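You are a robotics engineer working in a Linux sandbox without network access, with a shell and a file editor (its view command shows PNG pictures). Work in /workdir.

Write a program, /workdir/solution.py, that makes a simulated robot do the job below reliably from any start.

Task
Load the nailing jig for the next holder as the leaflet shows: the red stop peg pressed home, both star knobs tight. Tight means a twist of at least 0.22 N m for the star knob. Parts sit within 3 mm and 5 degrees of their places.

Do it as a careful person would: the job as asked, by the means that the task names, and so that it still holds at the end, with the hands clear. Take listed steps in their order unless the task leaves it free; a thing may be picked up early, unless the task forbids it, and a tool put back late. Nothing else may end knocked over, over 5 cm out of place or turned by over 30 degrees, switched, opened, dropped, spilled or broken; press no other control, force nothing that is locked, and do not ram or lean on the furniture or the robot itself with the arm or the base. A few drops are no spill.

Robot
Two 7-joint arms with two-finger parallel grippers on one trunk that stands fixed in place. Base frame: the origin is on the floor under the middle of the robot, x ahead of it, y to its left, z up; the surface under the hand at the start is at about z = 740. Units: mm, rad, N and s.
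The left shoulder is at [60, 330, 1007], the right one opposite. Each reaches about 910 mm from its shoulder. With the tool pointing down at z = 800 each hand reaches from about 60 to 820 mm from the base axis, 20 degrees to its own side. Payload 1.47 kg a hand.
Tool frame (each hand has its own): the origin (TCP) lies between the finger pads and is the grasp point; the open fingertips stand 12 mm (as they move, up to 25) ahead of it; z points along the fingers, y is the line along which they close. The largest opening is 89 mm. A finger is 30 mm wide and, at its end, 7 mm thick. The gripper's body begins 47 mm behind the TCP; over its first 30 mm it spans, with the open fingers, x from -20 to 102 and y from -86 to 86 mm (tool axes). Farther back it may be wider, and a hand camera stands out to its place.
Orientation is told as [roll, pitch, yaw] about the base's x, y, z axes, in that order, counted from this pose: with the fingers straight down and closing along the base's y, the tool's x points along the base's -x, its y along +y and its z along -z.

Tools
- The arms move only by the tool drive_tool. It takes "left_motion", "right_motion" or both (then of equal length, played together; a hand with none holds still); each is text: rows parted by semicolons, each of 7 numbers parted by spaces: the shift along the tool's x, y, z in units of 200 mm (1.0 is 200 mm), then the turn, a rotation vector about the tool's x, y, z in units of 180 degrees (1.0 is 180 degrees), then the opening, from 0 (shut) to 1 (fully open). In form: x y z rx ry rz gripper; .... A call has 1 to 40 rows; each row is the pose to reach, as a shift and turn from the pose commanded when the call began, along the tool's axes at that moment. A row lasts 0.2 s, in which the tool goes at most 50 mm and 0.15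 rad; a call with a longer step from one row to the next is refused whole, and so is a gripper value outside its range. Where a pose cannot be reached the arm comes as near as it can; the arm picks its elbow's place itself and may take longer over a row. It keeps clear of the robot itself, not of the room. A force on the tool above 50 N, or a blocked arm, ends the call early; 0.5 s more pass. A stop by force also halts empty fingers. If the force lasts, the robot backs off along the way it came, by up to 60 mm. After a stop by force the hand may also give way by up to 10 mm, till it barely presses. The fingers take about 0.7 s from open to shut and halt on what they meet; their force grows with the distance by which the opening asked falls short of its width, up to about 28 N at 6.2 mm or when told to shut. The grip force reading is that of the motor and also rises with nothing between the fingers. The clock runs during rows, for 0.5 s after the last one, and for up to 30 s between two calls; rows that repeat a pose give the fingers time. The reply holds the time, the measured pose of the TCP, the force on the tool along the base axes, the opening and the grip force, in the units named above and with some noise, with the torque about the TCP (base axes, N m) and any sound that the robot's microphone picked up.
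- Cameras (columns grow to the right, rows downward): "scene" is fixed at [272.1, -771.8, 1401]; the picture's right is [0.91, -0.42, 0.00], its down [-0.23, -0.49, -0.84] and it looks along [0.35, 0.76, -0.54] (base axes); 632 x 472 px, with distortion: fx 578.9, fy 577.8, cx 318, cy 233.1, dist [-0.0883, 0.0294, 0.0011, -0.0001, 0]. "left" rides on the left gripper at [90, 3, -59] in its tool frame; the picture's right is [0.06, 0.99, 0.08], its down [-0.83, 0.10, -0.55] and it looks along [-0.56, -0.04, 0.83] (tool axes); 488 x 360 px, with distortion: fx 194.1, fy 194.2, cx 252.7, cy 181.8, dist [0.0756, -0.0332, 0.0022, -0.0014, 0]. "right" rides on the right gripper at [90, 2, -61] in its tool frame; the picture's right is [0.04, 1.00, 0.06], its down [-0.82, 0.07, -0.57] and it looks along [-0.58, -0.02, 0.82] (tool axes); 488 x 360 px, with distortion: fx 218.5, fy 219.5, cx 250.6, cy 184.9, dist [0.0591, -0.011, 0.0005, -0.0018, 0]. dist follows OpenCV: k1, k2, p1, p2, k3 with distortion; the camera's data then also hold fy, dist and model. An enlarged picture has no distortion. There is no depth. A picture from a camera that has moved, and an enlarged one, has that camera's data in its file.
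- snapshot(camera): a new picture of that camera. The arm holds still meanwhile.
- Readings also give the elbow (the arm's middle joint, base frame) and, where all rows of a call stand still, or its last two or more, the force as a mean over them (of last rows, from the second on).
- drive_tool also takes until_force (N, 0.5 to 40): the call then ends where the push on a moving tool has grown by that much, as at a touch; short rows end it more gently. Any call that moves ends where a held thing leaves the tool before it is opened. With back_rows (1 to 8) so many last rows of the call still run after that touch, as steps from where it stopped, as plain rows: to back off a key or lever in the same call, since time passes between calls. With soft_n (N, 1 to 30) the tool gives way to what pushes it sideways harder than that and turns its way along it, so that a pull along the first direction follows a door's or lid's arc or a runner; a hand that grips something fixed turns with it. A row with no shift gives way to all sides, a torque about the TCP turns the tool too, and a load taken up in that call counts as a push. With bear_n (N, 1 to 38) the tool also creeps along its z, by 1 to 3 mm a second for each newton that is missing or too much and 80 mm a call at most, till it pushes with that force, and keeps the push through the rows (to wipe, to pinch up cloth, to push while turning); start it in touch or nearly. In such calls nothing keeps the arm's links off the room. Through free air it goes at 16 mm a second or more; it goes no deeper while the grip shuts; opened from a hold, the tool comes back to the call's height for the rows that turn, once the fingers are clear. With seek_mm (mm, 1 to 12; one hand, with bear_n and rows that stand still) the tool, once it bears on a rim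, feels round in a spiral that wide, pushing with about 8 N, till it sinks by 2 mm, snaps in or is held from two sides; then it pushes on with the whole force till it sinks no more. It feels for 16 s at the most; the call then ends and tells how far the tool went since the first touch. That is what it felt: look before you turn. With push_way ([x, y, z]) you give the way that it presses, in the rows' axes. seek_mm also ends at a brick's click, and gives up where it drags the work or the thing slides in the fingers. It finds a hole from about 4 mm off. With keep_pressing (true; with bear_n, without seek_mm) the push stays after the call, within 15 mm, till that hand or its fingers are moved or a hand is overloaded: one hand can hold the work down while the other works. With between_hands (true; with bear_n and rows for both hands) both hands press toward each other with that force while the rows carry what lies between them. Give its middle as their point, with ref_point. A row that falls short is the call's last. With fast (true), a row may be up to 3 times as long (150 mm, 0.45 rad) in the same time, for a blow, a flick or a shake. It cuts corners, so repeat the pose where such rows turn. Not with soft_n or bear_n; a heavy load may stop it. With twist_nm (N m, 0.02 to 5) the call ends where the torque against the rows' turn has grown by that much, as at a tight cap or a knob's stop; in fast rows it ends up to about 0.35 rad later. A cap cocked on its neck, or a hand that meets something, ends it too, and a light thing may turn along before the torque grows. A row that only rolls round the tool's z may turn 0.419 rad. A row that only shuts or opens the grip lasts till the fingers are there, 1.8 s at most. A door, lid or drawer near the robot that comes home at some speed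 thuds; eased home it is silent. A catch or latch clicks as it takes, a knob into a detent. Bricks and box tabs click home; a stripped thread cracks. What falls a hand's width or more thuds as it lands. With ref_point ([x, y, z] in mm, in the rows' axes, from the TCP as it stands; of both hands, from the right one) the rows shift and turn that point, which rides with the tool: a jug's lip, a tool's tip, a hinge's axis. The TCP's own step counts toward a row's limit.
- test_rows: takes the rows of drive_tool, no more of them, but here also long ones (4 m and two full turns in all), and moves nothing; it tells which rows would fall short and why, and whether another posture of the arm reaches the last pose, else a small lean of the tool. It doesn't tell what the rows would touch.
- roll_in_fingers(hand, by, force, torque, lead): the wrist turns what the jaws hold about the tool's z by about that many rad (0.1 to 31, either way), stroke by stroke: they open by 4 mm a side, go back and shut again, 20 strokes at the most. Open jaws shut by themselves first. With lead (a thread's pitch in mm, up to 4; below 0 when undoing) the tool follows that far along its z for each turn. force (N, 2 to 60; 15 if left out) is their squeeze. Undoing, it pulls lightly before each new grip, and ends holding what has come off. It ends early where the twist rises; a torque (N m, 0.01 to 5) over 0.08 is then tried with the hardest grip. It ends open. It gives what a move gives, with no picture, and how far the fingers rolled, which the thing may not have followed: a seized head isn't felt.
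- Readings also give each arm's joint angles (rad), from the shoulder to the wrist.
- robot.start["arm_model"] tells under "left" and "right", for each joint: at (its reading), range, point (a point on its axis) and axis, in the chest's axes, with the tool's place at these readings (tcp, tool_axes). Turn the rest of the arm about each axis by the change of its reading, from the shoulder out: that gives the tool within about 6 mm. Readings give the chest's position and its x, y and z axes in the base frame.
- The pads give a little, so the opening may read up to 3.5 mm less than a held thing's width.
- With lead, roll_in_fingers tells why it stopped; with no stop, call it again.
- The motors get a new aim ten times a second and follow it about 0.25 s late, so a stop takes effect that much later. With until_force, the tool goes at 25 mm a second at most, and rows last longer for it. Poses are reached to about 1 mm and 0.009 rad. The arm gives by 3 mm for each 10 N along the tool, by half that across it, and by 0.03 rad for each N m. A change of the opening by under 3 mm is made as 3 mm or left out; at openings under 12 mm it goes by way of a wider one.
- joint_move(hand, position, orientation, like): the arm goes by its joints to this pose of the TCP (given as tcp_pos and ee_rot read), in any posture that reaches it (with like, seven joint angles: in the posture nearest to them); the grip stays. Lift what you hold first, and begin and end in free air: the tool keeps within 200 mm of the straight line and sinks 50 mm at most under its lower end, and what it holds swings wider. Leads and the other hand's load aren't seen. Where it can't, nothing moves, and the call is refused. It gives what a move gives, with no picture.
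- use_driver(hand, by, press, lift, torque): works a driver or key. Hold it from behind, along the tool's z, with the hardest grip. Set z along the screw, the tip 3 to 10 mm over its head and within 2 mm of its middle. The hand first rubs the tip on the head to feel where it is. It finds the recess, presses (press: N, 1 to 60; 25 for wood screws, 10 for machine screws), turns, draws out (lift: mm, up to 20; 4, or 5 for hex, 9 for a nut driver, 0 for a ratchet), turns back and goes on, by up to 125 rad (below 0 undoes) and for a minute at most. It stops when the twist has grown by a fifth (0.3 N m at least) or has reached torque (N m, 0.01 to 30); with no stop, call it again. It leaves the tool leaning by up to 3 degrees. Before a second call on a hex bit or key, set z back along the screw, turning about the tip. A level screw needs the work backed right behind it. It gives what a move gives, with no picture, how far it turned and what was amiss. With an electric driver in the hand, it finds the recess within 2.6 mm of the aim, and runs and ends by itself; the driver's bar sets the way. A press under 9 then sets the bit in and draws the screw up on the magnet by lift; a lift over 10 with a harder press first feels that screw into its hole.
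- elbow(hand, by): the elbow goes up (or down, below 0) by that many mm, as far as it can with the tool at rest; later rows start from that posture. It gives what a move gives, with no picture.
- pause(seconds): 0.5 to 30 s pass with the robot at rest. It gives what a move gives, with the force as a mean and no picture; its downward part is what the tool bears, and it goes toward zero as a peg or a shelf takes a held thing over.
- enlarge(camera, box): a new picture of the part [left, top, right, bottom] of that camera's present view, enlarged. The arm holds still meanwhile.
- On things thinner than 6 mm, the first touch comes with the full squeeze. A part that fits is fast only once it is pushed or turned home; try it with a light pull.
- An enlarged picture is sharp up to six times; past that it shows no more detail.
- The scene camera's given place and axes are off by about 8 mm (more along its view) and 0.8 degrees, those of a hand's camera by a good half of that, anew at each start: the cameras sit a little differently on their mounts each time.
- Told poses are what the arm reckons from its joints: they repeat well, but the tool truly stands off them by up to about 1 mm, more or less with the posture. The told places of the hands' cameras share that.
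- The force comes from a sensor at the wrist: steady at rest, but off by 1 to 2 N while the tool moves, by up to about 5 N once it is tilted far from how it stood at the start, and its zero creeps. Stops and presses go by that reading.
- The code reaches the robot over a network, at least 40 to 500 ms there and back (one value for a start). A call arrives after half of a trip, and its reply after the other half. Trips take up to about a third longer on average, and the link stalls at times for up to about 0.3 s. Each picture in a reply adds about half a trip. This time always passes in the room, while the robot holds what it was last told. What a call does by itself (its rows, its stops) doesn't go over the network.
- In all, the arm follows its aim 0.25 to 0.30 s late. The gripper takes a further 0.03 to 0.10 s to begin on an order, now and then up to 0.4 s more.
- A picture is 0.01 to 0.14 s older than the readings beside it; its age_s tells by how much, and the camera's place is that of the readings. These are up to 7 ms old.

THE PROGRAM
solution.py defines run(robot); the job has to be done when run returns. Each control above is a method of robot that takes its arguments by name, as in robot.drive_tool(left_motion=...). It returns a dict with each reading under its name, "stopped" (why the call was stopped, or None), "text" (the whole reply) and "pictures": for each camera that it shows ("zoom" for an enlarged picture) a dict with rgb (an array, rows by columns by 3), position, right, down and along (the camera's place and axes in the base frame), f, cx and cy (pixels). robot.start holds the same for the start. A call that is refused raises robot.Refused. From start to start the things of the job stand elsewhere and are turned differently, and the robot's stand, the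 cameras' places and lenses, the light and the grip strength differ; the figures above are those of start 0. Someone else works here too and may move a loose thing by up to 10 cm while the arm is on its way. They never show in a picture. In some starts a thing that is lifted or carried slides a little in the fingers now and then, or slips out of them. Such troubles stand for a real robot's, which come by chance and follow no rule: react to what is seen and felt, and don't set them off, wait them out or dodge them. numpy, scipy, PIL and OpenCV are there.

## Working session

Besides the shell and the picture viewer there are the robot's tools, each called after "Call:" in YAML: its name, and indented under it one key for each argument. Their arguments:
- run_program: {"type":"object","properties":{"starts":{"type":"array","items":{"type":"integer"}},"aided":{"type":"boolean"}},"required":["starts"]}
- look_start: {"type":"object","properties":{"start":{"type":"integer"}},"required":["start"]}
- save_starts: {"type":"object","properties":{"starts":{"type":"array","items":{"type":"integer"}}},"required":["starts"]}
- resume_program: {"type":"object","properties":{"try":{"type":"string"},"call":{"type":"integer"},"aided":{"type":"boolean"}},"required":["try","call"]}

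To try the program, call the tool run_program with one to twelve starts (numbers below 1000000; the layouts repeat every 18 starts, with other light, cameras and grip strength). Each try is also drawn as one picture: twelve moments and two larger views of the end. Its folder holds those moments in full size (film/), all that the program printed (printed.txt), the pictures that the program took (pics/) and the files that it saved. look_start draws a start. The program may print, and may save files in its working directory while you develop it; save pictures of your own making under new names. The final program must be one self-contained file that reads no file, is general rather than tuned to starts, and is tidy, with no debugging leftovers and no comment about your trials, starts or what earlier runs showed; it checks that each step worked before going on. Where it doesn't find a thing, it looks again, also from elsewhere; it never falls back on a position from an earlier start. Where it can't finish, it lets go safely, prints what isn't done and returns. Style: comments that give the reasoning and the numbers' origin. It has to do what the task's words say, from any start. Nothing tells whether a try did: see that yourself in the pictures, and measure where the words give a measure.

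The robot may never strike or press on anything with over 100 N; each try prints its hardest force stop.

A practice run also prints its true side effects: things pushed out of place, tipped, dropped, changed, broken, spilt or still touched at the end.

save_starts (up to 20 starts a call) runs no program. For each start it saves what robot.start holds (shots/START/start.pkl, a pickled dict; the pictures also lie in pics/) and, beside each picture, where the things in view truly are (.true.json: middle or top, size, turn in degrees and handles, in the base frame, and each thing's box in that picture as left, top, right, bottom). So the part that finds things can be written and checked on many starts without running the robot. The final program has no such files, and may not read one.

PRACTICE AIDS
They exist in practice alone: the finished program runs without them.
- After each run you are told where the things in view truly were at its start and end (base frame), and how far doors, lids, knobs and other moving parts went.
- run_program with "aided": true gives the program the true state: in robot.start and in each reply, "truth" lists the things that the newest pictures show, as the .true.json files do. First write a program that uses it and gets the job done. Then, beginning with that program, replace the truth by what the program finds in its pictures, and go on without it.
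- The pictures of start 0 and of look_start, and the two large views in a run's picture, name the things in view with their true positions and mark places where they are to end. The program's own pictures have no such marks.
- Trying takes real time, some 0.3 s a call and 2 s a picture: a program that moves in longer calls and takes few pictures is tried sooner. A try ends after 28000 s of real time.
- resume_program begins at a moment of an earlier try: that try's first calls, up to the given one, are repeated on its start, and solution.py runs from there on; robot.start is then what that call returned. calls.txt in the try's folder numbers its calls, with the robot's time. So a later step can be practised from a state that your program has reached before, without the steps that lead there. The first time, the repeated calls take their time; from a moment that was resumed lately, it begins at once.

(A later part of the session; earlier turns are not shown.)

Call:
run_program:
  starts: [154,155,156,157,158,159,160,162,163,164,165,167]

```text
start 154: the program ran to its end; ended at 1182 s after 615 calls; force stops 0; side effects: none; picture: runs/066_start154/film.png
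truly, at the start (base frame, mm): side slat middle [610.0, 314.0, 772.0], turned -70.0 degrees; side slat middle [570.0, 299.0, 772.0], turned -70.0 degrees; tapered core middle [570.0, -253.0, 770.0], turned -66.0 degrees; face slat middle [650.0, 327.0, 789.0], turned -70.0 degrees; nail guide middle [756.0, -203.0, 756.0], turned -91.0 degrees; stop peg middle [486.0, 87.0, 797.0], turned 111.0 degrees; star knob middle [483.0, -18.0, 750.0], turned -104.0 degrees; star knob middle [548.0, -29.0, 750.0], turned -52.0 degrees; peg block middle [486.0, 87.0, 753.0], turned -60.0 degrees
truly, at the end (base frame, mm): side slat middle [617.0, 31.0, 798.0], turned -83.0 degrees; side slat middle [689.0, 34.0, 798.0], turned -93.0 degrees; tapered core middle [653.0, 32.0, 787.0], turned -88.0 degrees; face slat middle [509.0, -202.0, 746.0], turned 91.0 degrees; nail guide middle [753.0, -204.0, 756.0], turned -92.0 degrees; stop peg middle [593.0, 30.0, 793.0], turned 108.0 degrees; star knob middle [483.0, -18.0, 750.0], turned -104.0 degrees; star knob middle [548.0, -29.0, 750.0], turned -52.0 degrees; peg block middle [486.0, 87.0, 753.0], turned -60.0 degrees; slat stand middle [607.0, 312.0, 754.0], turned -69.0 degrees
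steps 6 calls 615 cpu 294 | SHIFT 3.5 | now [-0.7 -4.4  0.5] | #288 SLIP at [ 753. -204.  912.] | #288 Could not seat the nail guide: it has slipped out of the fingers. | #312 Could not seat the nail guide: the face slat is not in its seat. | #331 Could not seat the face slat: as it was held it could not be seated. | #354 Could not seat the face slat: it is no longer where it was. | #387 Could not seat the face slat: as it was held it could not be seated. | #419 Could not seat the face slat: as it was held it could not be seated. | #452 Could not seat the face slat: as it was held it could not be seated. | #485 Could not seat the face slat: as it was held it could not be seated. | #518 Could not seat the face slat: as it was held it could not be seated. | #551 Could not seat the face slat: as it was held it could not be seated. | #584 Could not seat the face slat: as it was held it could not be seated. | #611 SLIP at [ 511. -190.  798.] | #611 Could not seat the face slat: it has slipped out of the fingers. | #615 Not done: seat the face slat; seat the nail guide; align the face slat under the guide; seat the left knob; ti

start 155: the program ran to its end; ended at 595 s after 353 calls; force stops 0; side effects: none; picture: runs/066_start155/film.png
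truly, at the start (base frame, mm): side slat middle [596.0, 242.0, 767.0], turned 62.0 degrees; side slat middle [522.0, 283.0, 767.0], turned -118.0 degrees; tapered core middle [529.0, -230.0, 764.0], turned -102.0 degrees; face slat middle [559.0, 263.0, 783.0], turned 62.0 degrees; nail guide middle [707.0, -275.0, 750.0], turned -79.0 degrees; stop peg middle [460.0, 16.0, 790.0], turned 80.0 degrees; star knob middle [481.0, -39.0, 745.0], turned -71.0 degrees; star knob middle [449.0, -111.0, 745.0], turned -84.0 degrees; peg block middle [460.0, 16.0, 747.0], turned -84.0 degrees; slat stand middle [559.0, 263.0, 748.0], turned -118.0 degrees
truly, at the end (base frame, mm): side slat middle [625.0, -12.0, 792.0], turned -87.0 degrees; side slat middle [695.0, -14.0, 792.0], turned -96.0 degrees; tapered core middle [660.0, -13.0, 781.0], turned -92.0 degrees; face slat middle [655.0, -13.0, 826.0], turned -92.0 degrees; nail guide middle [659.0, -14.0, 843.0], turned -91.0 degrees; stop peg middle [600.0, -12.0, 787.0], turned 77.0 degrees; star knob middle [481.0, -39.0, 745.0], turned -71.0 degrees; star knob middle [449.0, -111.0, 745.0], turned -84.0 degrees; peg block middle [460.0, 16.0, 747.0], turned -84.0 degrees; leaflet middle [933.0, -23.0, 872.0], turned -86.0 degrees; slat stand middle [559.0, 263.0, 748.0], turned -118.0 degrees
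steps 9 calls 353 cpu 145 | #136 SLIP at [600. 248. 933.] | #136 Could not seat the near side slat: it has slipped out of the fingers. | SHIFT 2.2 | now [-0.7 -4.9  0.5] | ALIGN 0.49 [-0.7 -0.7  0.6] yaw -0.0

start 156: the program ran to its end; ended at 564 s after 295 calls; force stops 0; side effects: none; picture: runs/066_start156/film.png
truly, at the start (base frame, mm): side slat middle [609.0, 243.0, 765.0], turned -81.0 degrees; side slat middle [651.0, 249.0, 765.0], turned -81.0 degrees; tapered core middle [550.0, -304.0, 762.0], turned -54.0 degrees; face slat middle [566.0, 235.0, 782.0], turned -81.0 degrees; nail guide middle [708.0, -322.0, 748.0], turned -97.0 degrees; stop peg middle [477.0, 54.0, 789.0], turned -121.0 degrees; star knob middle [577.0, -185.0, 743.0], turned -121.0 degrees; star knob middle [480.0, -125.0, 743.0], turned -86.0 degrees; peg block middle [477.0, 54.0, 745.0], turned -89.0 degrees
truly, at the end (base frame, mm): side slat middle [616.0, -38.0, 791.0], turned -89.0 degrees; side slat middle [688.0, -43.0, 791.0], turned -99.0 degrees; tapered core middle [652.0, -40.0, 780.0], turned -94.0 degrees; face slat middle [652.0, -40.0, 826.0], turned -94.0 degrees; nail guide middle [650.0, -41.0, 843.0], turned -94.0 degrees; stop peg middle [592.0, -36.0, 786.0], turned -127.0 degrees; star knob middle [577.0, -185.0, 743.0], turned -121.0 degrees; star knob middle [480.0, -125.0, 743.0], turned -86.0 degrees; peg block middle [477.0, 54.0, 745.0], turned -89.0 degrees; leaflet middle [922.0, 10.0, 866.0], turned -107.0 degrees; slat stand middle [608.0, 242.0, 746.0], turned -81.0 degrees
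steps 9 calls 295 cpu 122 | SHIFT 0.0 | ALIGN 0.64 [0.2 0.4 0.2] yaw -0.0

start 157: the program ran to its end; ended at 1222 s after 640 calls; force stops 0; side effects: none; picture: runs/066_start157/film.png
truly, at the start (base frame, mm): side slat middle [644.0, 223.0, 777.0], turned -68.0 degrees; side slat middle [688.0, 240.0, 777.0], turned 112.0 degrees; tapered core middle [469.0, -276.0, 774.0], turned -111.0 degrees; face slat middle [602.0, 206.0, 795.0], turned 112.0 degrees; nail guide middle [671.0, -345.0, 759.0], turned -98.0 degrees; stop peg middle [508.0, 59.0, 803.0], turned -37.0 degrees; star knob middle [502.0, -56.0, 753.0], turned -105.0 degrees; star knob middle [467.0, -168.0, 753.0], turned -108.0 degrees; peg block middle [508.0, 59.0, 756.0], turned -96.0 degrees; slat stand middle [645.0, 223.0, 757.0], turned -68.0 degrees
truly, at the end (base frame, mm): side slat middle [702.0, -73.0, 805.0], turned -101.0 degrees; side slat middle [625.0, -64.0, 805.0], turned -92.0 degrees; tapered core middle [663.0, -68.0, 793.0], turned -96.0 degrees; face slat middle [511.0, -280.0, 748.0], turned -180.0 degrees; nail guide middle [671.0, -345.0, 759.0], turned -98.0 degrees; stop peg middle [598.0, -62.0, 799.0], turned -44.0 degrees; star knob middle [502.0, -56.0, 753.0], turned -105.0 degrees; star knob middle [467.0, -168.0, 753.0], turned -108.0 degrees; slat stand middle [643.0, 222.0, 757.0], turned -67.0 degrees; peg block middle [508.0, 59.0, 756.0], turned -96.0 degrees
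steps 6 calls 640 cpu 324 | SHIFT 3.5 | now [-0.4 -4.4  0.6] | #306 SLIP at [ 670. -344.  915.] | #306 Could not seat the nail guide: it has slipped out of the fingers. | #330 Could not seat the nail guide: the face slat is not in its seat. | #349 Could not seat the face slat: as it was held it could not be seated. | #372 Could not seat the face slat: it is no longer where it was. | #405 Could not seat the face slat: as it was held it could not be seated. | #438 Could not seat the face slat: as it was held it could not be seated. | #471 Could not seat the face slat: as it was held it could not be seated. | #504 Could not seat the face slat: as it was held it could not be seated. | #537 Could not seat the face slat: as it was held it could not be seated. | #570 Could not seat the face slat: as it was held it could not be seated. | #603 Could not seat the face slat: as it was held it could not be seated. | #636 Could not seat the face slat: as it was held it could not be seated. | #640 Not done: seat the face slat; seat the nail guide; align the face slat under the guide; seat the left knob; ti

start 158: the program ran to its end; ended at 621 s after 343 calls; force stops 0; side effects: none; picture: runs/066_start158/film.png
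truly, at the start (base frame, mm): side slat middle [657.0, 327.0, 779.0], turned 92.0 degrees; side slat middle [570.0, 326.0, 779.0], turned -88.0 degrees; tapered core middle [597.0, -177.0, 777.0], turned -82.0 degrees; face slat middle [613.0, 327.0, 796.0], turned 92.0 degrees; nail guide middle [760.0, -233.0, 762.0], turned -116.0 degrees; stop peg middle [532.0, 145.0, 804.0], turned -40.0 degrees; star knob middle [517.0, -16.0, 757.0], turned -78.0 degrees; star knob middle [484.0, -111.0, 757.0], turned -98.0 degrees; peg block middle [532.0, 145.0, 760.0], turned -43.0 degrees; slat stand middle [613.0, 327.0, 761.0], turned -88.0 degrees
truly, at the end (base frame, mm): side slat middle [711.0, 57.0, 805.0], turned -90.0 degrees; side slat middle [639.0, 51.0, 805.0], turned -81.0 degrees; tapered core middle [674.0, 54.0, 794.0], turned -86.0 degrees; face slat middle [675.0, 53.0, 841.0], turned -86.0 degrees; nail guide middle [674.0, 53.0, 858.0], turned -86.0 degrees; stop peg middle [615.0, 49.0, 800.0], turned 20.0 degrees; star knob middle [517.0, -16.0, 757.0], turned -78.0 degrees; star knob middle [484.0, -111.0, 757.0], turned -98.0 degrees; peg block middle [532.0, 145.0, 760.0], turned -43.0 degrees; leaflet middle [934.0, 162.0, 885.0], turned -89.0 degrees; slat stand middle [612.0, 327.0, 761.0], turned -89.0 degrees
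steps 9 calls 343 cpu 140 | #136 SLIP at [569. 347. 853.] | #136 Could not seat the near side slat: it has slipped out of the fingers. | SHIFT 0.0 | ALIGN 0.70 [0.4 3.4 0.1] yaw -0.2

start 159: the program ran to its end; ended at 592 s after 313 calls; force stops 0; side effects: none; picture: runs/066_start159/film.png
truly, at the start (base frame, mm): side slat middle [682.0, 247.0, 778.0], turned -111.0 degrees; side slat middle [604.0, 278.0, 778.0], turned -111.0 degrees; tapered core middle [526.0, -290.0, 776.0], turned -93.0 degrees; face slat middle [642.0, 261.0, 795.0], turned -111.0 degrees; nail guide middle [703.0, -281.0, 762.0], turned -59.0 degrees; stop peg middle [482.0, 89.0, 802.0], turned 84.0 degrees; star knob middle [500.0, -30.0, 757.0], turned -133.0 degrees; star knob middle [483.0, -99.0, 757.0], turned -98.0 degrees; peg block middle [482.0, 89.0, 759.0], turned -103.0 degrees
truly, at the end (base frame, mm): side slat middle [637.0, -29.0, 804.0], turned -88.0 degrees; side slat middle [707.0, -32.0, 804.0], turned -97.0 degrees; tapered core middle [672.0, -32.0, 793.0], turned -92.0 degrees; face slat middle [667.0, -30.0, 838.0], turned -93.0 degrees; nail guide middle [671.0, -31.0, 855.0], turned -93.0 degrees; stop peg middle [612.0, -29.0, 799.0], turned 79.0 degrees; star knob middle [500.0, -30.0, 757.0], turned -133.0 degrees; star knob middle [483.0, -99.0, 757.0], turned -98.0 degrees; peg block middle [482.0, 89.0, 759.0], turned -103.0 degrees; leaflet middle [944.0, 20.0, 892.0], turned -99.0 degrees; slat stand middle [642.0, 262.0, 760.0], turned -111.0 degrees
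steps 9 calls 313 cpu 146 | SHIFT 3.5 | now [-1.  -4.6  0.4] | ALIGN 0.38 [-0.5  4.7  0.2] yaw -0.6

start 160: the program ran to its end; ended at 692 s after 360 calls; force stops 0; side effects: none; picture: runs/066_start160/film.png
truly, at the start (base frame, mm): side slat middle [701.0, 253.0, 771.0], turned -118.0 degrees; side slat middle [663.0, 273.0, 771.0], turned -118.0 degrees; tapered core middle [577.0, -196.0, 769.0], turned -90.0 degrees; face slat middle [737.0, 232.0, 788.0], turned -118.0 degrees; nail guide middle [743.0, -204.0, 755.0], turned -88.0 degrees; stop peg middle [552.0, 141.0, 795.0], turned 79.0 degrees; star knob middle [533.0, 3.0, 750.0], turned -93.0 degrees; star knob middle [507.0, -108.0, 750.0], turned -124.0 degrees; peg block middle [552.0, 141.0, 752.0], turned -49.0 degrees; slat stand middle [700.0, 253.0, 753.0], turned -118.0 degrees
truly, at the end (base frame, mm): side slat middle [652.0, 7.0, 797.0], turned -84.0 degrees; side slat middle [722.0, 8.0, 797.0], turned -94.0 degrees; tapered core middle [687.0, 7.0, 786.0], turned -89.0 degrees; face slat middle [687.0, 8.0, 831.0], turned -89.0 degrees; nail guide middle [686.0, 7.0, 848.0], turned -89.0 degrees; stop peg middle [628.0, 6.0, 792.0], turned 138.0 degrees; star knob middle [533.0, -41.0, 750.0], turned -178.0 degrees; star knob middle [507.0, -108.0, 750.0], turned -124.0 degrees; peg block middle [552.0, 141.0, 752.0], turned -49.0 degrees; leaflet middle [966.0, -8.0, 883.0], turned -98.0 degrees; slat stand middle [700.0, 253.0, 753.0], turned -118.0 degrees
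steps 9 calls 360 cpu 155 | #65 SLIP at [672. -12. 946.] | #65 Could not seat the core: it has slipped out of the fingers. | SHIFT 0.0 | ALIGN 0.66 [-0.2  1.  -0.1] yaw -0.2

start 162: the program ran to its end; ended at 562 s after 294 calls; force stops 1, the hardest at 50 N; side effects: none; picture: runs/066_start162/film.png
truly, at the start (base frame, mm): side slat middle [616.0, 279.0, 772.0], turned -78.0 degrees; side slat middle [572.0, 270.0, 772.0], turned -78.0 degrees; tapered core middle [560.0, -251.0, 769.0], turned -83.0 degrees; face slat middle [661.0, 287.0, 790.0], turned -78.0 degrees; nail guide middle [689.0, -293.0, 754.0], turned -99.0 degrees; stop peg middle [476.0, 114.0, 797.0], turned 86.0 degrees; star knob middle [465.0, 6.0, 748.0], turned -91.0 degrees; star knob middle [467.0, -121.0, 748.0], turned -114.0 degrees; peg block middle [476.0, 114.0, 751.0], turned -60.0 degrees; slat stand middle [616.0, 278.0, 752.0], turned -78.0 degrees
truly, at the end (base frame, mm): side slat middle [614.0, -3.0, 799.0], turned -87.0 degrees; side slat middle [691.0, -6.0, 799.0], turned -96.0 degrees; tapered core middle [652.0, -4.0, 787.0], turned -92.0 degrees; face slat middle [652.0, -5.0, 836.0], turned -91.0 degrees; nail guide middle [652.0, -4.0, 854.0], turned -92.0 degrees; stop peg middle [590.0, -3.0, 793.0], turned 143.0 degrees; star knob middle [465.0, 6.0, 748.0], turned -91.0 degrees; star knob middle [467.0, -121.0, 748.0], turned -114.0 degrees; peg block middle [475.0, 114.0, 751.0], turned -60.0 degrees; leaflet middle [900.0, -39.0, 880.0], turned -96.0 degrees; slat stand middle [615.0, 278.0, 752.0], turned -78.0 degrees
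steps 9 calls 294 cpu 119 | SHIFT 0.0 | ALIGN 0.66 [0.1 0.1 0.9] yaw 0.1

start 163: the program ran to its end; ended at 624 s after 303 calls; force stops 1, the hardest at 50 N; side effects: none; picture: runs/066_start163/film.png
truly, at the start (base frame, mm): side slat middle [597.0, 304.0, 772.0], turned -70.0 degrees; side slat middle [638.0, 318.0, 772.0], turned 110.0 degrees; tapered core middle [535.0, -209.0, 769.0], turned -56.0 degrees; face slat middle [556.0, 289.0, 789.0], turned 110.0 degrees; nail guide middle [708.0, -209.0, 755.0], turned -99.0 degrees; stop peg middle [509.0, 168.0, 796.0], turned -156.0 degrees; star knob middle [491.0, -23.0, 750.0], turned -94.0 degrees; star knob middle [506.0, -111.0, 750.0], turned -90.0 degrees; peg block middle [509.0, 168.0, 752.0], turned -61.0 degrees; slat stand middle [597.0, 303.0, 753.0], turned -70.0 degrees
truly, at the end (base frame, mm): side slat middle [636.0, 30.0, 798.0], turned -84.0 degrees; side slat middle [708.0, 31.0, 798.0], turned -94.0 degrees; tapered core middle [672.0, 30.0, 787.0], turned -89.0 degrees; face slat middle [671.0, 30.0, 833.0], turned -89.0 degrees; nail guide middle [670.0, 30.0, 850.0], turned -89.0 degrees; stop peg middle [612.0, 28.0, 792.0], turned -98.0 degrees; star knob middle [491.0, -23.0, 750.0], turned -94.0 degrees; star knob middle [506.0, -111.0, 750.0], turned -90.0 degrees; peg block middle [508.0, 167.0, 752.0], turned -61.0 degrees; leaflet middle [952.0, 6.0, 878.0], turned -103.0 degrees; slat stand middle [594.0, 302.0, 753.0], turned -70.0 degrees
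steps 9 calls 303 cpu 126 | SHIFT 0.0 | ALIGN 0.67 [-0.3  0.7 -0.3] yaw 0.2

start 164: the program ran to its end; ended at 478 s after 297 calls; force stops 0; side effects: none; picture: runs/066_start164/film.png
truly, at the start (base frame, mm): side slat middle [583.0, 296.0, 774.0], turned -87.0 degrees; side slat middle [539.0, 294.0, 774.0], turned -87.0 degrees; tapered core middle [518.0, -234.0, 771.0], turned -81.0 degrees; face slat middle [628.0, 297.0, 791.0], turned -87.0 degrees; nail guide middle [727.0, -285.0, 756.0], turned -84.0 degrees; stop peg middle [482.0, 123.0, 799.0], turned -17.0 degrees; star knob middle [482.0, -19.0, 751.0], turned -91.0 degrees; star knob middle [604.0, -230.0, 751.0], turned -105.0 degrees; peg block middle [482.0, 123.0, 753.0], turned -126.0 degrees
truly, at the end (base frame, mm): side slat middle [620.0, 11.0, 801.0], turned -84.0 degrees; side slat middle [695.0, 11.0, 801.0], turned -94.0 degrees; tapered core middle [657.0, 11.0, 789.0], turned -89.0 degrees; face slat middle [657.0, 11.0, 837.0], turned -89.0 degrees; nail guide middle [656.0, 11.0, 854.0], turned -90.0 degrees; stop peg middle [596.0, 10.0, 795.0], turned 43.0 degrees; star knob middle [482.0, -19.0, 751.0], turned -91.0 degrees; star knob middle [604.0, -230.0, 751.0], turned -105.0 degrees; peg block middle [481.0, 123.0, 753.0], turned -126.0 degrees; leaflet middle [934.0, 7.0, 885.0], turned -88.0 degrees; slat stand middle [583.0, 295.0, 754.0], turned -87.0 degrees
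steps 9 calls 297 cpu 121 | SHIFT 0.0 | ALIGN 0.62 [-0.6  3.1  0.3] yaw -0.2

start 165: the program ran to its end; ended at 1311 s after 636 calls; force stops 0; side effects: none; picture: runs/066_start165/film.png
truly, at the start (base frame, mm): side slat middle [676.0, 308.0, 765.0], turned 84.0 degrees; side slat middle [590.0, 319.0, 765.0], turned -96.0 degrees; tapered core middle [480.0, -187.0, 763.0], turned -73.0 degrees; face slat middle [633.0, 314.0, 783.0], turned 84.0 degrees; nail guide middle [719.0, -225.0, 749.0], turned -78.0 degrees; stop peg middle [533.0, 88.0, 790.0], turned -179.0 degrees; star knob middle [440.0, -23.0, 743.0], turned -46.0 degrees; star knob middle [597.0, -178.0, 743.0], turned -61.0 degrees; peg block middle [533.0, 88.0, 746.0], turned -55.0 degrees; slat stand middle [633.0, 314.0, 747.0], turned -96.0 degrees
truly, at the end (base frame, mm): side slat middle [693.0, 27.0, 792.0], turned -94.0 degrees; side slat middle [620.0, 25.0, 792.0], turned -84.0 degrees; tapered core middle [657.0, 26.0, 780.0], turned -89.0 degrees; face slat middle [511.0, -242.0, 739.0], turned 90.0 degrees; nail guide middle [720.0, -226.0, 749.0], turned -77.0 degrees; stop peg middle [596.0, 24.0, 786.0], turned -179.0 degrees; star knob middle [440.0, -23.0, 743.0], turned -46.0 degrees; star knob middle [597.0, -178.0, 743.0], turned -61.0 degrees; peg block middle [533.0, 88.0, 746.0], turned -55.0 degrees; slat stand middle [632.0, 314.0, 747.0], turned -96.0 degrees
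steps 6 calls 636 cpu 316 | SHIFT 3.5 | now [-1.  -3.5  0.1] | #287 SLIP at [ 718. -224.  904.] | #287 Could not seat the nail guide: it has slipped out of the fingers. | #311 Could not seat the nail guide: the face slat is not in its seat. | #330 Could not seat the face slat: as it was held it could not be seated. | #362 Could not seat the face slat: as it was held it could not be seated. | #394 Could not seat the face slat: as it was held it could not be seated. | #425 SLIP at [ 513. -221.  767.] | #425 Could not seat the face slat: it has slipped out of the fingers. | #471 Could not seat the face slat: as it was held it could not be seated. | #503 Could not seat the face slat: as it was held it could not be seated. | #535 Could not seat the face slat: as it was held it could not be seated. | #567 Could not seat the face slat: as it was held it could not be seated. | #599 Could not seat the face slat: as it was held it could not be seated. | #632 Could not seat the face slat: as it was held it could not be seated. | #636 Not done: seat the face slat; seat the nail guide; align the face slat under the guide; seat the left knob; ti

start 167: the program ran to its end; ended at 649 s after 380 calls; force stops 0; side effects: jg knob0 on the floor; picture: runs/066_start167/film.png
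truly, at the start (base frame, mm): side slat middle [701.0, 236.0, 771.0], turned -91.0 degrees; side slat middle [614.0, 238.0, 771.0], turned -91.0 degrees; tapered core middle [582.0, -315.0, 769.0], turned -107.0 degrees; face slat middle [657.0, 236.0, 788.0], turned -91.0 degrees; nail guide middle [720.0, -287.0, 754.0], turned -79.0 degrees; stop peg middle [486.0, 107.0, 796.0], turned 165.0 degrees; star knob middle [496.0, -23.0, 749.0], turned -81.0 degrees; star knob middle [479.0, -117.0, 749.0], turned -70.0 degrees; peg block middle [486.0, 107.0, 751.0], turned -126.0 degrees; slat stand middle [657.0, 236.0, 752.0], turned -91.0 degrees
truly, at the end (base frame, mm): 
steps 9 calls 380 cpu 154 | #244 Could not seat the stop peg: the stop peg is not in its seat. | SHIFT 3.5 | now [-1.  -5.6  0.8] | ALIGN 0.42 [-1.1 -4.6  0.5] yaw -0.1 | nudge True | nudge True
```

```bash
cd /workdir; ls; ls dev | head -100; ls runs | tail -20; cat dev/mk.sh; cat dev/x_shift.py
```

```text
__pycache__
dev
pics
runs
shots
solution.py
start0
a.png
b.png
b161.png
b167.png
cal_test.py
calib.py
ck50.pkl
dbg.py
e.py
e1.py
e2.py
e3.py
e4.py
e5.py
ed.py
evset.py
final_v13.py
final_v14.py
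geo.py
ident.py
idfing.py
idfing2.py
idjig.py
idjig2.py
idparts.py
idslat.py
jig0.pkl
jig1.pkl
jig2.pkl
js.py
js2.py
keep0.pkl
keep1.pkl
kin.py
lf.py
lf2.py
lf3.py
lg.sh
lib0.py
mk.sh
mkset.py
mont.py
ms.py
off.py
ph.py
ph0.png
ph0_0.png
ph0_1.png
ph1.png
ph1_0.png
ph1_1.png
ph2.png
ph2.py
ph3.png
ph_0.txt
ph_1.txt
plan_test.py
rp.py
same.py
set0.pkl
set1.pkl
sheet.py
sheet0.png
sheet1.png
sheet2.png
src
src_v1
src_v10
src_v11
src_v12
src_v13
src_v14
src_v2
src_v3
src_v4
src_v5
src_v6
src_v7
src_v8
src_v9
st.py
t.py
t2.py
t3.py
t_block.py
t_core.py
t_core2.py
t_knob.py
t_knob2.py
t_knob3.py
t_orth.py
t_rack.py
t_scour.py
t_under.py
tj.py
tj2.py
top.py
util.py
x_drop.py
x_drop2.py
058_start167
059_start167
060_start167
061_start167
062_start167
063_start177
064_start177
065_start175
066_start154
066_start155
066_start156
066_start157
066_start158
066_start159
066_start160
066_start162
066_start163
066_start164
066_start165
066_start167
#!/bin/bash
# mk.sh [python dict for the dev wrapper | final]
cd /workdir/dev
if [ "$1" = final ]; then cat src/p*.py > ../solution.py
else (cat src/p*.py; echo; echo "CFG = dict($1)"; cat dbg.py) > ../solution.py; fi
python -m py_compile ../solution.py && wc -l ../solution.py
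_load = Job.load; _sh = []
def _dload(self, part):
    if part.kind == 'guide' and not _sh:
        _sh.append(1)
        d = [0, 2.2, 3.5][int(abs(self.right.lens['f']) * 10) % 3]
        DBG['ev'].append('SHIFT %.1f' % d)
        if d:
            arm = min(self.arms, key=lambda a: a.tool[2, 3]); J = self.seat(FACE)
            p = apply(J, [0, 41.9 * self.scale + 15, -2])
            tools = [back(shift(*p) @ turn(EY, -10) @ turn(EZ, yaw_of(J) - TAPER + k) @ DOWN, tip_ahead(0)) for k in (0, 180)]
            tool = next(t for t in tools if arm.posture(raised(t, 50)) is not None)
            arm.open_to(0); self.visit(arm, raised(tool, 50)); arm.go(raised(tool, 30)); arm.feel(tool, 4, 3)
            arm.feel(shift(*-(8 + d) * J[:3, 1]) @ tool, 4, 0.6)
            arm.go(tool, 5); arm.go(raised(tool, 45)); arm.open_to(60)
            b = self.seated[FACE.name]; old = inv(self.jig.pose) @ b.pose
            self.visit(arm, self.over_jig(arm))
            r = self.examine(arm, FACE); DBG['ev'].append('now %s' % (r and r[0].round(1)))
            b.pose = self.jig.pose @ old
    return _load(self, part)
Job.load = _dload
```

```bash
cd /workdir; ls runs/066_start167 runs/066_start167/film; cut -c1-200 runs/066_start167/printed.txt | tail -60; wc -l dev/src/*.py; diff -r dev/src dev/src_v14
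```

```text
runs/066_start167:
calls.txt
ck0_2.pkl
ck1_50.pkl
ck2_82.pkl
ck3_118.pkl
ck4_153.pkl
ck5_207.pkl
ck5_246.pkl
ck6_290.pkl
ck7_313.pkl
ck8_358.pkl
ck9_380.pkl
ckE_380.pkl
dump
film
film.png
log.txt
ov
pics
printed.txt
solution.py

runs/066_start167/film:
00_0s.png
01_31s.png
02_70s.png
03_90s.png
04_121s.png
05_176s.png
06_223s.png
07_289s.png
08_366s.png
09_434s.png
10_540s.png
11_649s.png
steps 9 calls 380 cpu 154 | #244 Could not seat the stop peg: the stop peg is not in its seat. | SHIFT 3.5 | now [-1.  -5.6  0.8] | ALIGN 0.42 [-1.1 -4.6  0.5] yaw -0.1 | nudge True | nudge True
   226 dev/src/p1_geo.py
   185 dev/src/p2_shapes.py
   399 dev/src/p3_vision.py
   212 dev/src/p4_arm.py
   336 dev/src/p5_plan.py
   344 dev/src/p6_bench.py
   484 dev/src/p7_job.py
  2186 total
diff -r dev/src/p2_shapes.py dev/src_v14/p2_shapes.py
13d12
< PINS = (-46.58, 44.5)                      # along the far fence
46c45
<     for along in PINS:
---
>     for along in (-46.58, 44.5):
diff -r dev/src/p5_plan.py dev/src_v14/p5_plan.py
16d15
< FACE = Part("face slat", "face", shift(0, 0, SIDE_TOP + SLAT_THICK / 2 + 0.4), 20, 5, 2.5)
21c20
<     FACE,
---
>     Part("face slat", "face", shift(0, 0, SIDE_TOP + SLAT_THICK / 2 + 0.4), 20, 5, 2.5),
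diff -r dev/src/p6_bench.py dev/src_v14/p6_bench.py
222,223c222
<             tops = np.array([view.top_view(image, corner, (10, 1), (72, 120))
<                              for view, image in zip(views, images)])
---
>             tops = np.array([view.top_view(image, corner, (10, 1), (72, 120)) for view, image in zip(views, images)])
diff -r dev/src/p7_job.py dev/src_v14/p7_job.py
305c305
<     def upright_over(self, body, place, width, yaws, arms=()):
---
>     def upright_over(self, body, place, width, yaws):
308c308
<                    for arm in arms or self.arms for yaw in yaws]
---
>                    for arm in self.arms for yaw in yaws]
348,374d347
<     def nudge(self, arm, x):
<         """Push the face slat's near edge with the side of the shut fingers, which is 16 mm from their
<         middle; True if it comes up against something firm about where its seat is."""
<         edge = self.seat(FACE) @ scaled(shift(0, -FACE_HALF, -SLAT_THICK / 2) @ turn(EZ, TAPER), self.scale)
<         _, start = self.upright_over(self.seated[FACE.name], edge @ shift(x, -16 - 10), 0, (90, 270), [arm])
<         ahead, firm = edge[:3, 1], False
<         self.visit(arm, raised(start, 35))
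<         arm.open_to(0)
<         if arm.go(raised(start, 20), 10, until_force=3) and not arm.feel(start, 3):
<             firm = arm.feel(shift(*14 * ahead) @ start, 4, 0.6) and (arm.tool - start)[:3, 3] @ ahead > 9
<             arm.go(start, 5)
<         arm.go(raised(start, 40))
<         arm.open_to(60)
<         return firm
< 
<     def align(self, guide):
<         """As the guide comes down it may squeeze the face slat toward the peg, which leans aside for
<         it; lengthwise the studs hold it. Only its near edge then shows, from the robot's side. If that
<         juts out by over half of the 3 mm allowed, push it back opposite each of the two pins."""
<         arm, body = self.right, self.seated[FACE.name]
<         self.visit(arm, self.over_jig(arm))
<         seen = self.gauge(arm, body, grid((0, 6, 0), 0.6), spread([0.5, 2, 0.3], [0.2, 0.2, 1.5]))
<         if seen < SEEN or (inv(self.seat(FACE)) @ body.pose)[1, 3] < -1.6:
<             if not all([self.nudge(arm, x * self.scale) for x in PINS]):
<                 raise Trouble("it does not come up against the pins")
<         self.fastened.append(guide.name)
< 
432,433d404
<             if part.kind == "guide" and part.name not in self.fastened:
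<                 yield "align the face slat under the guide", partial(self.align, part)
464c435
<         """A step gets twelve tries in a row, and the fifteen steps about four each on the whole.
---
>         """A step gets twelve tries in a row, and the fourteen steps about four each on the whole.
467c438
<         for _ in range(60):
---
>         for _ in range(55):
```

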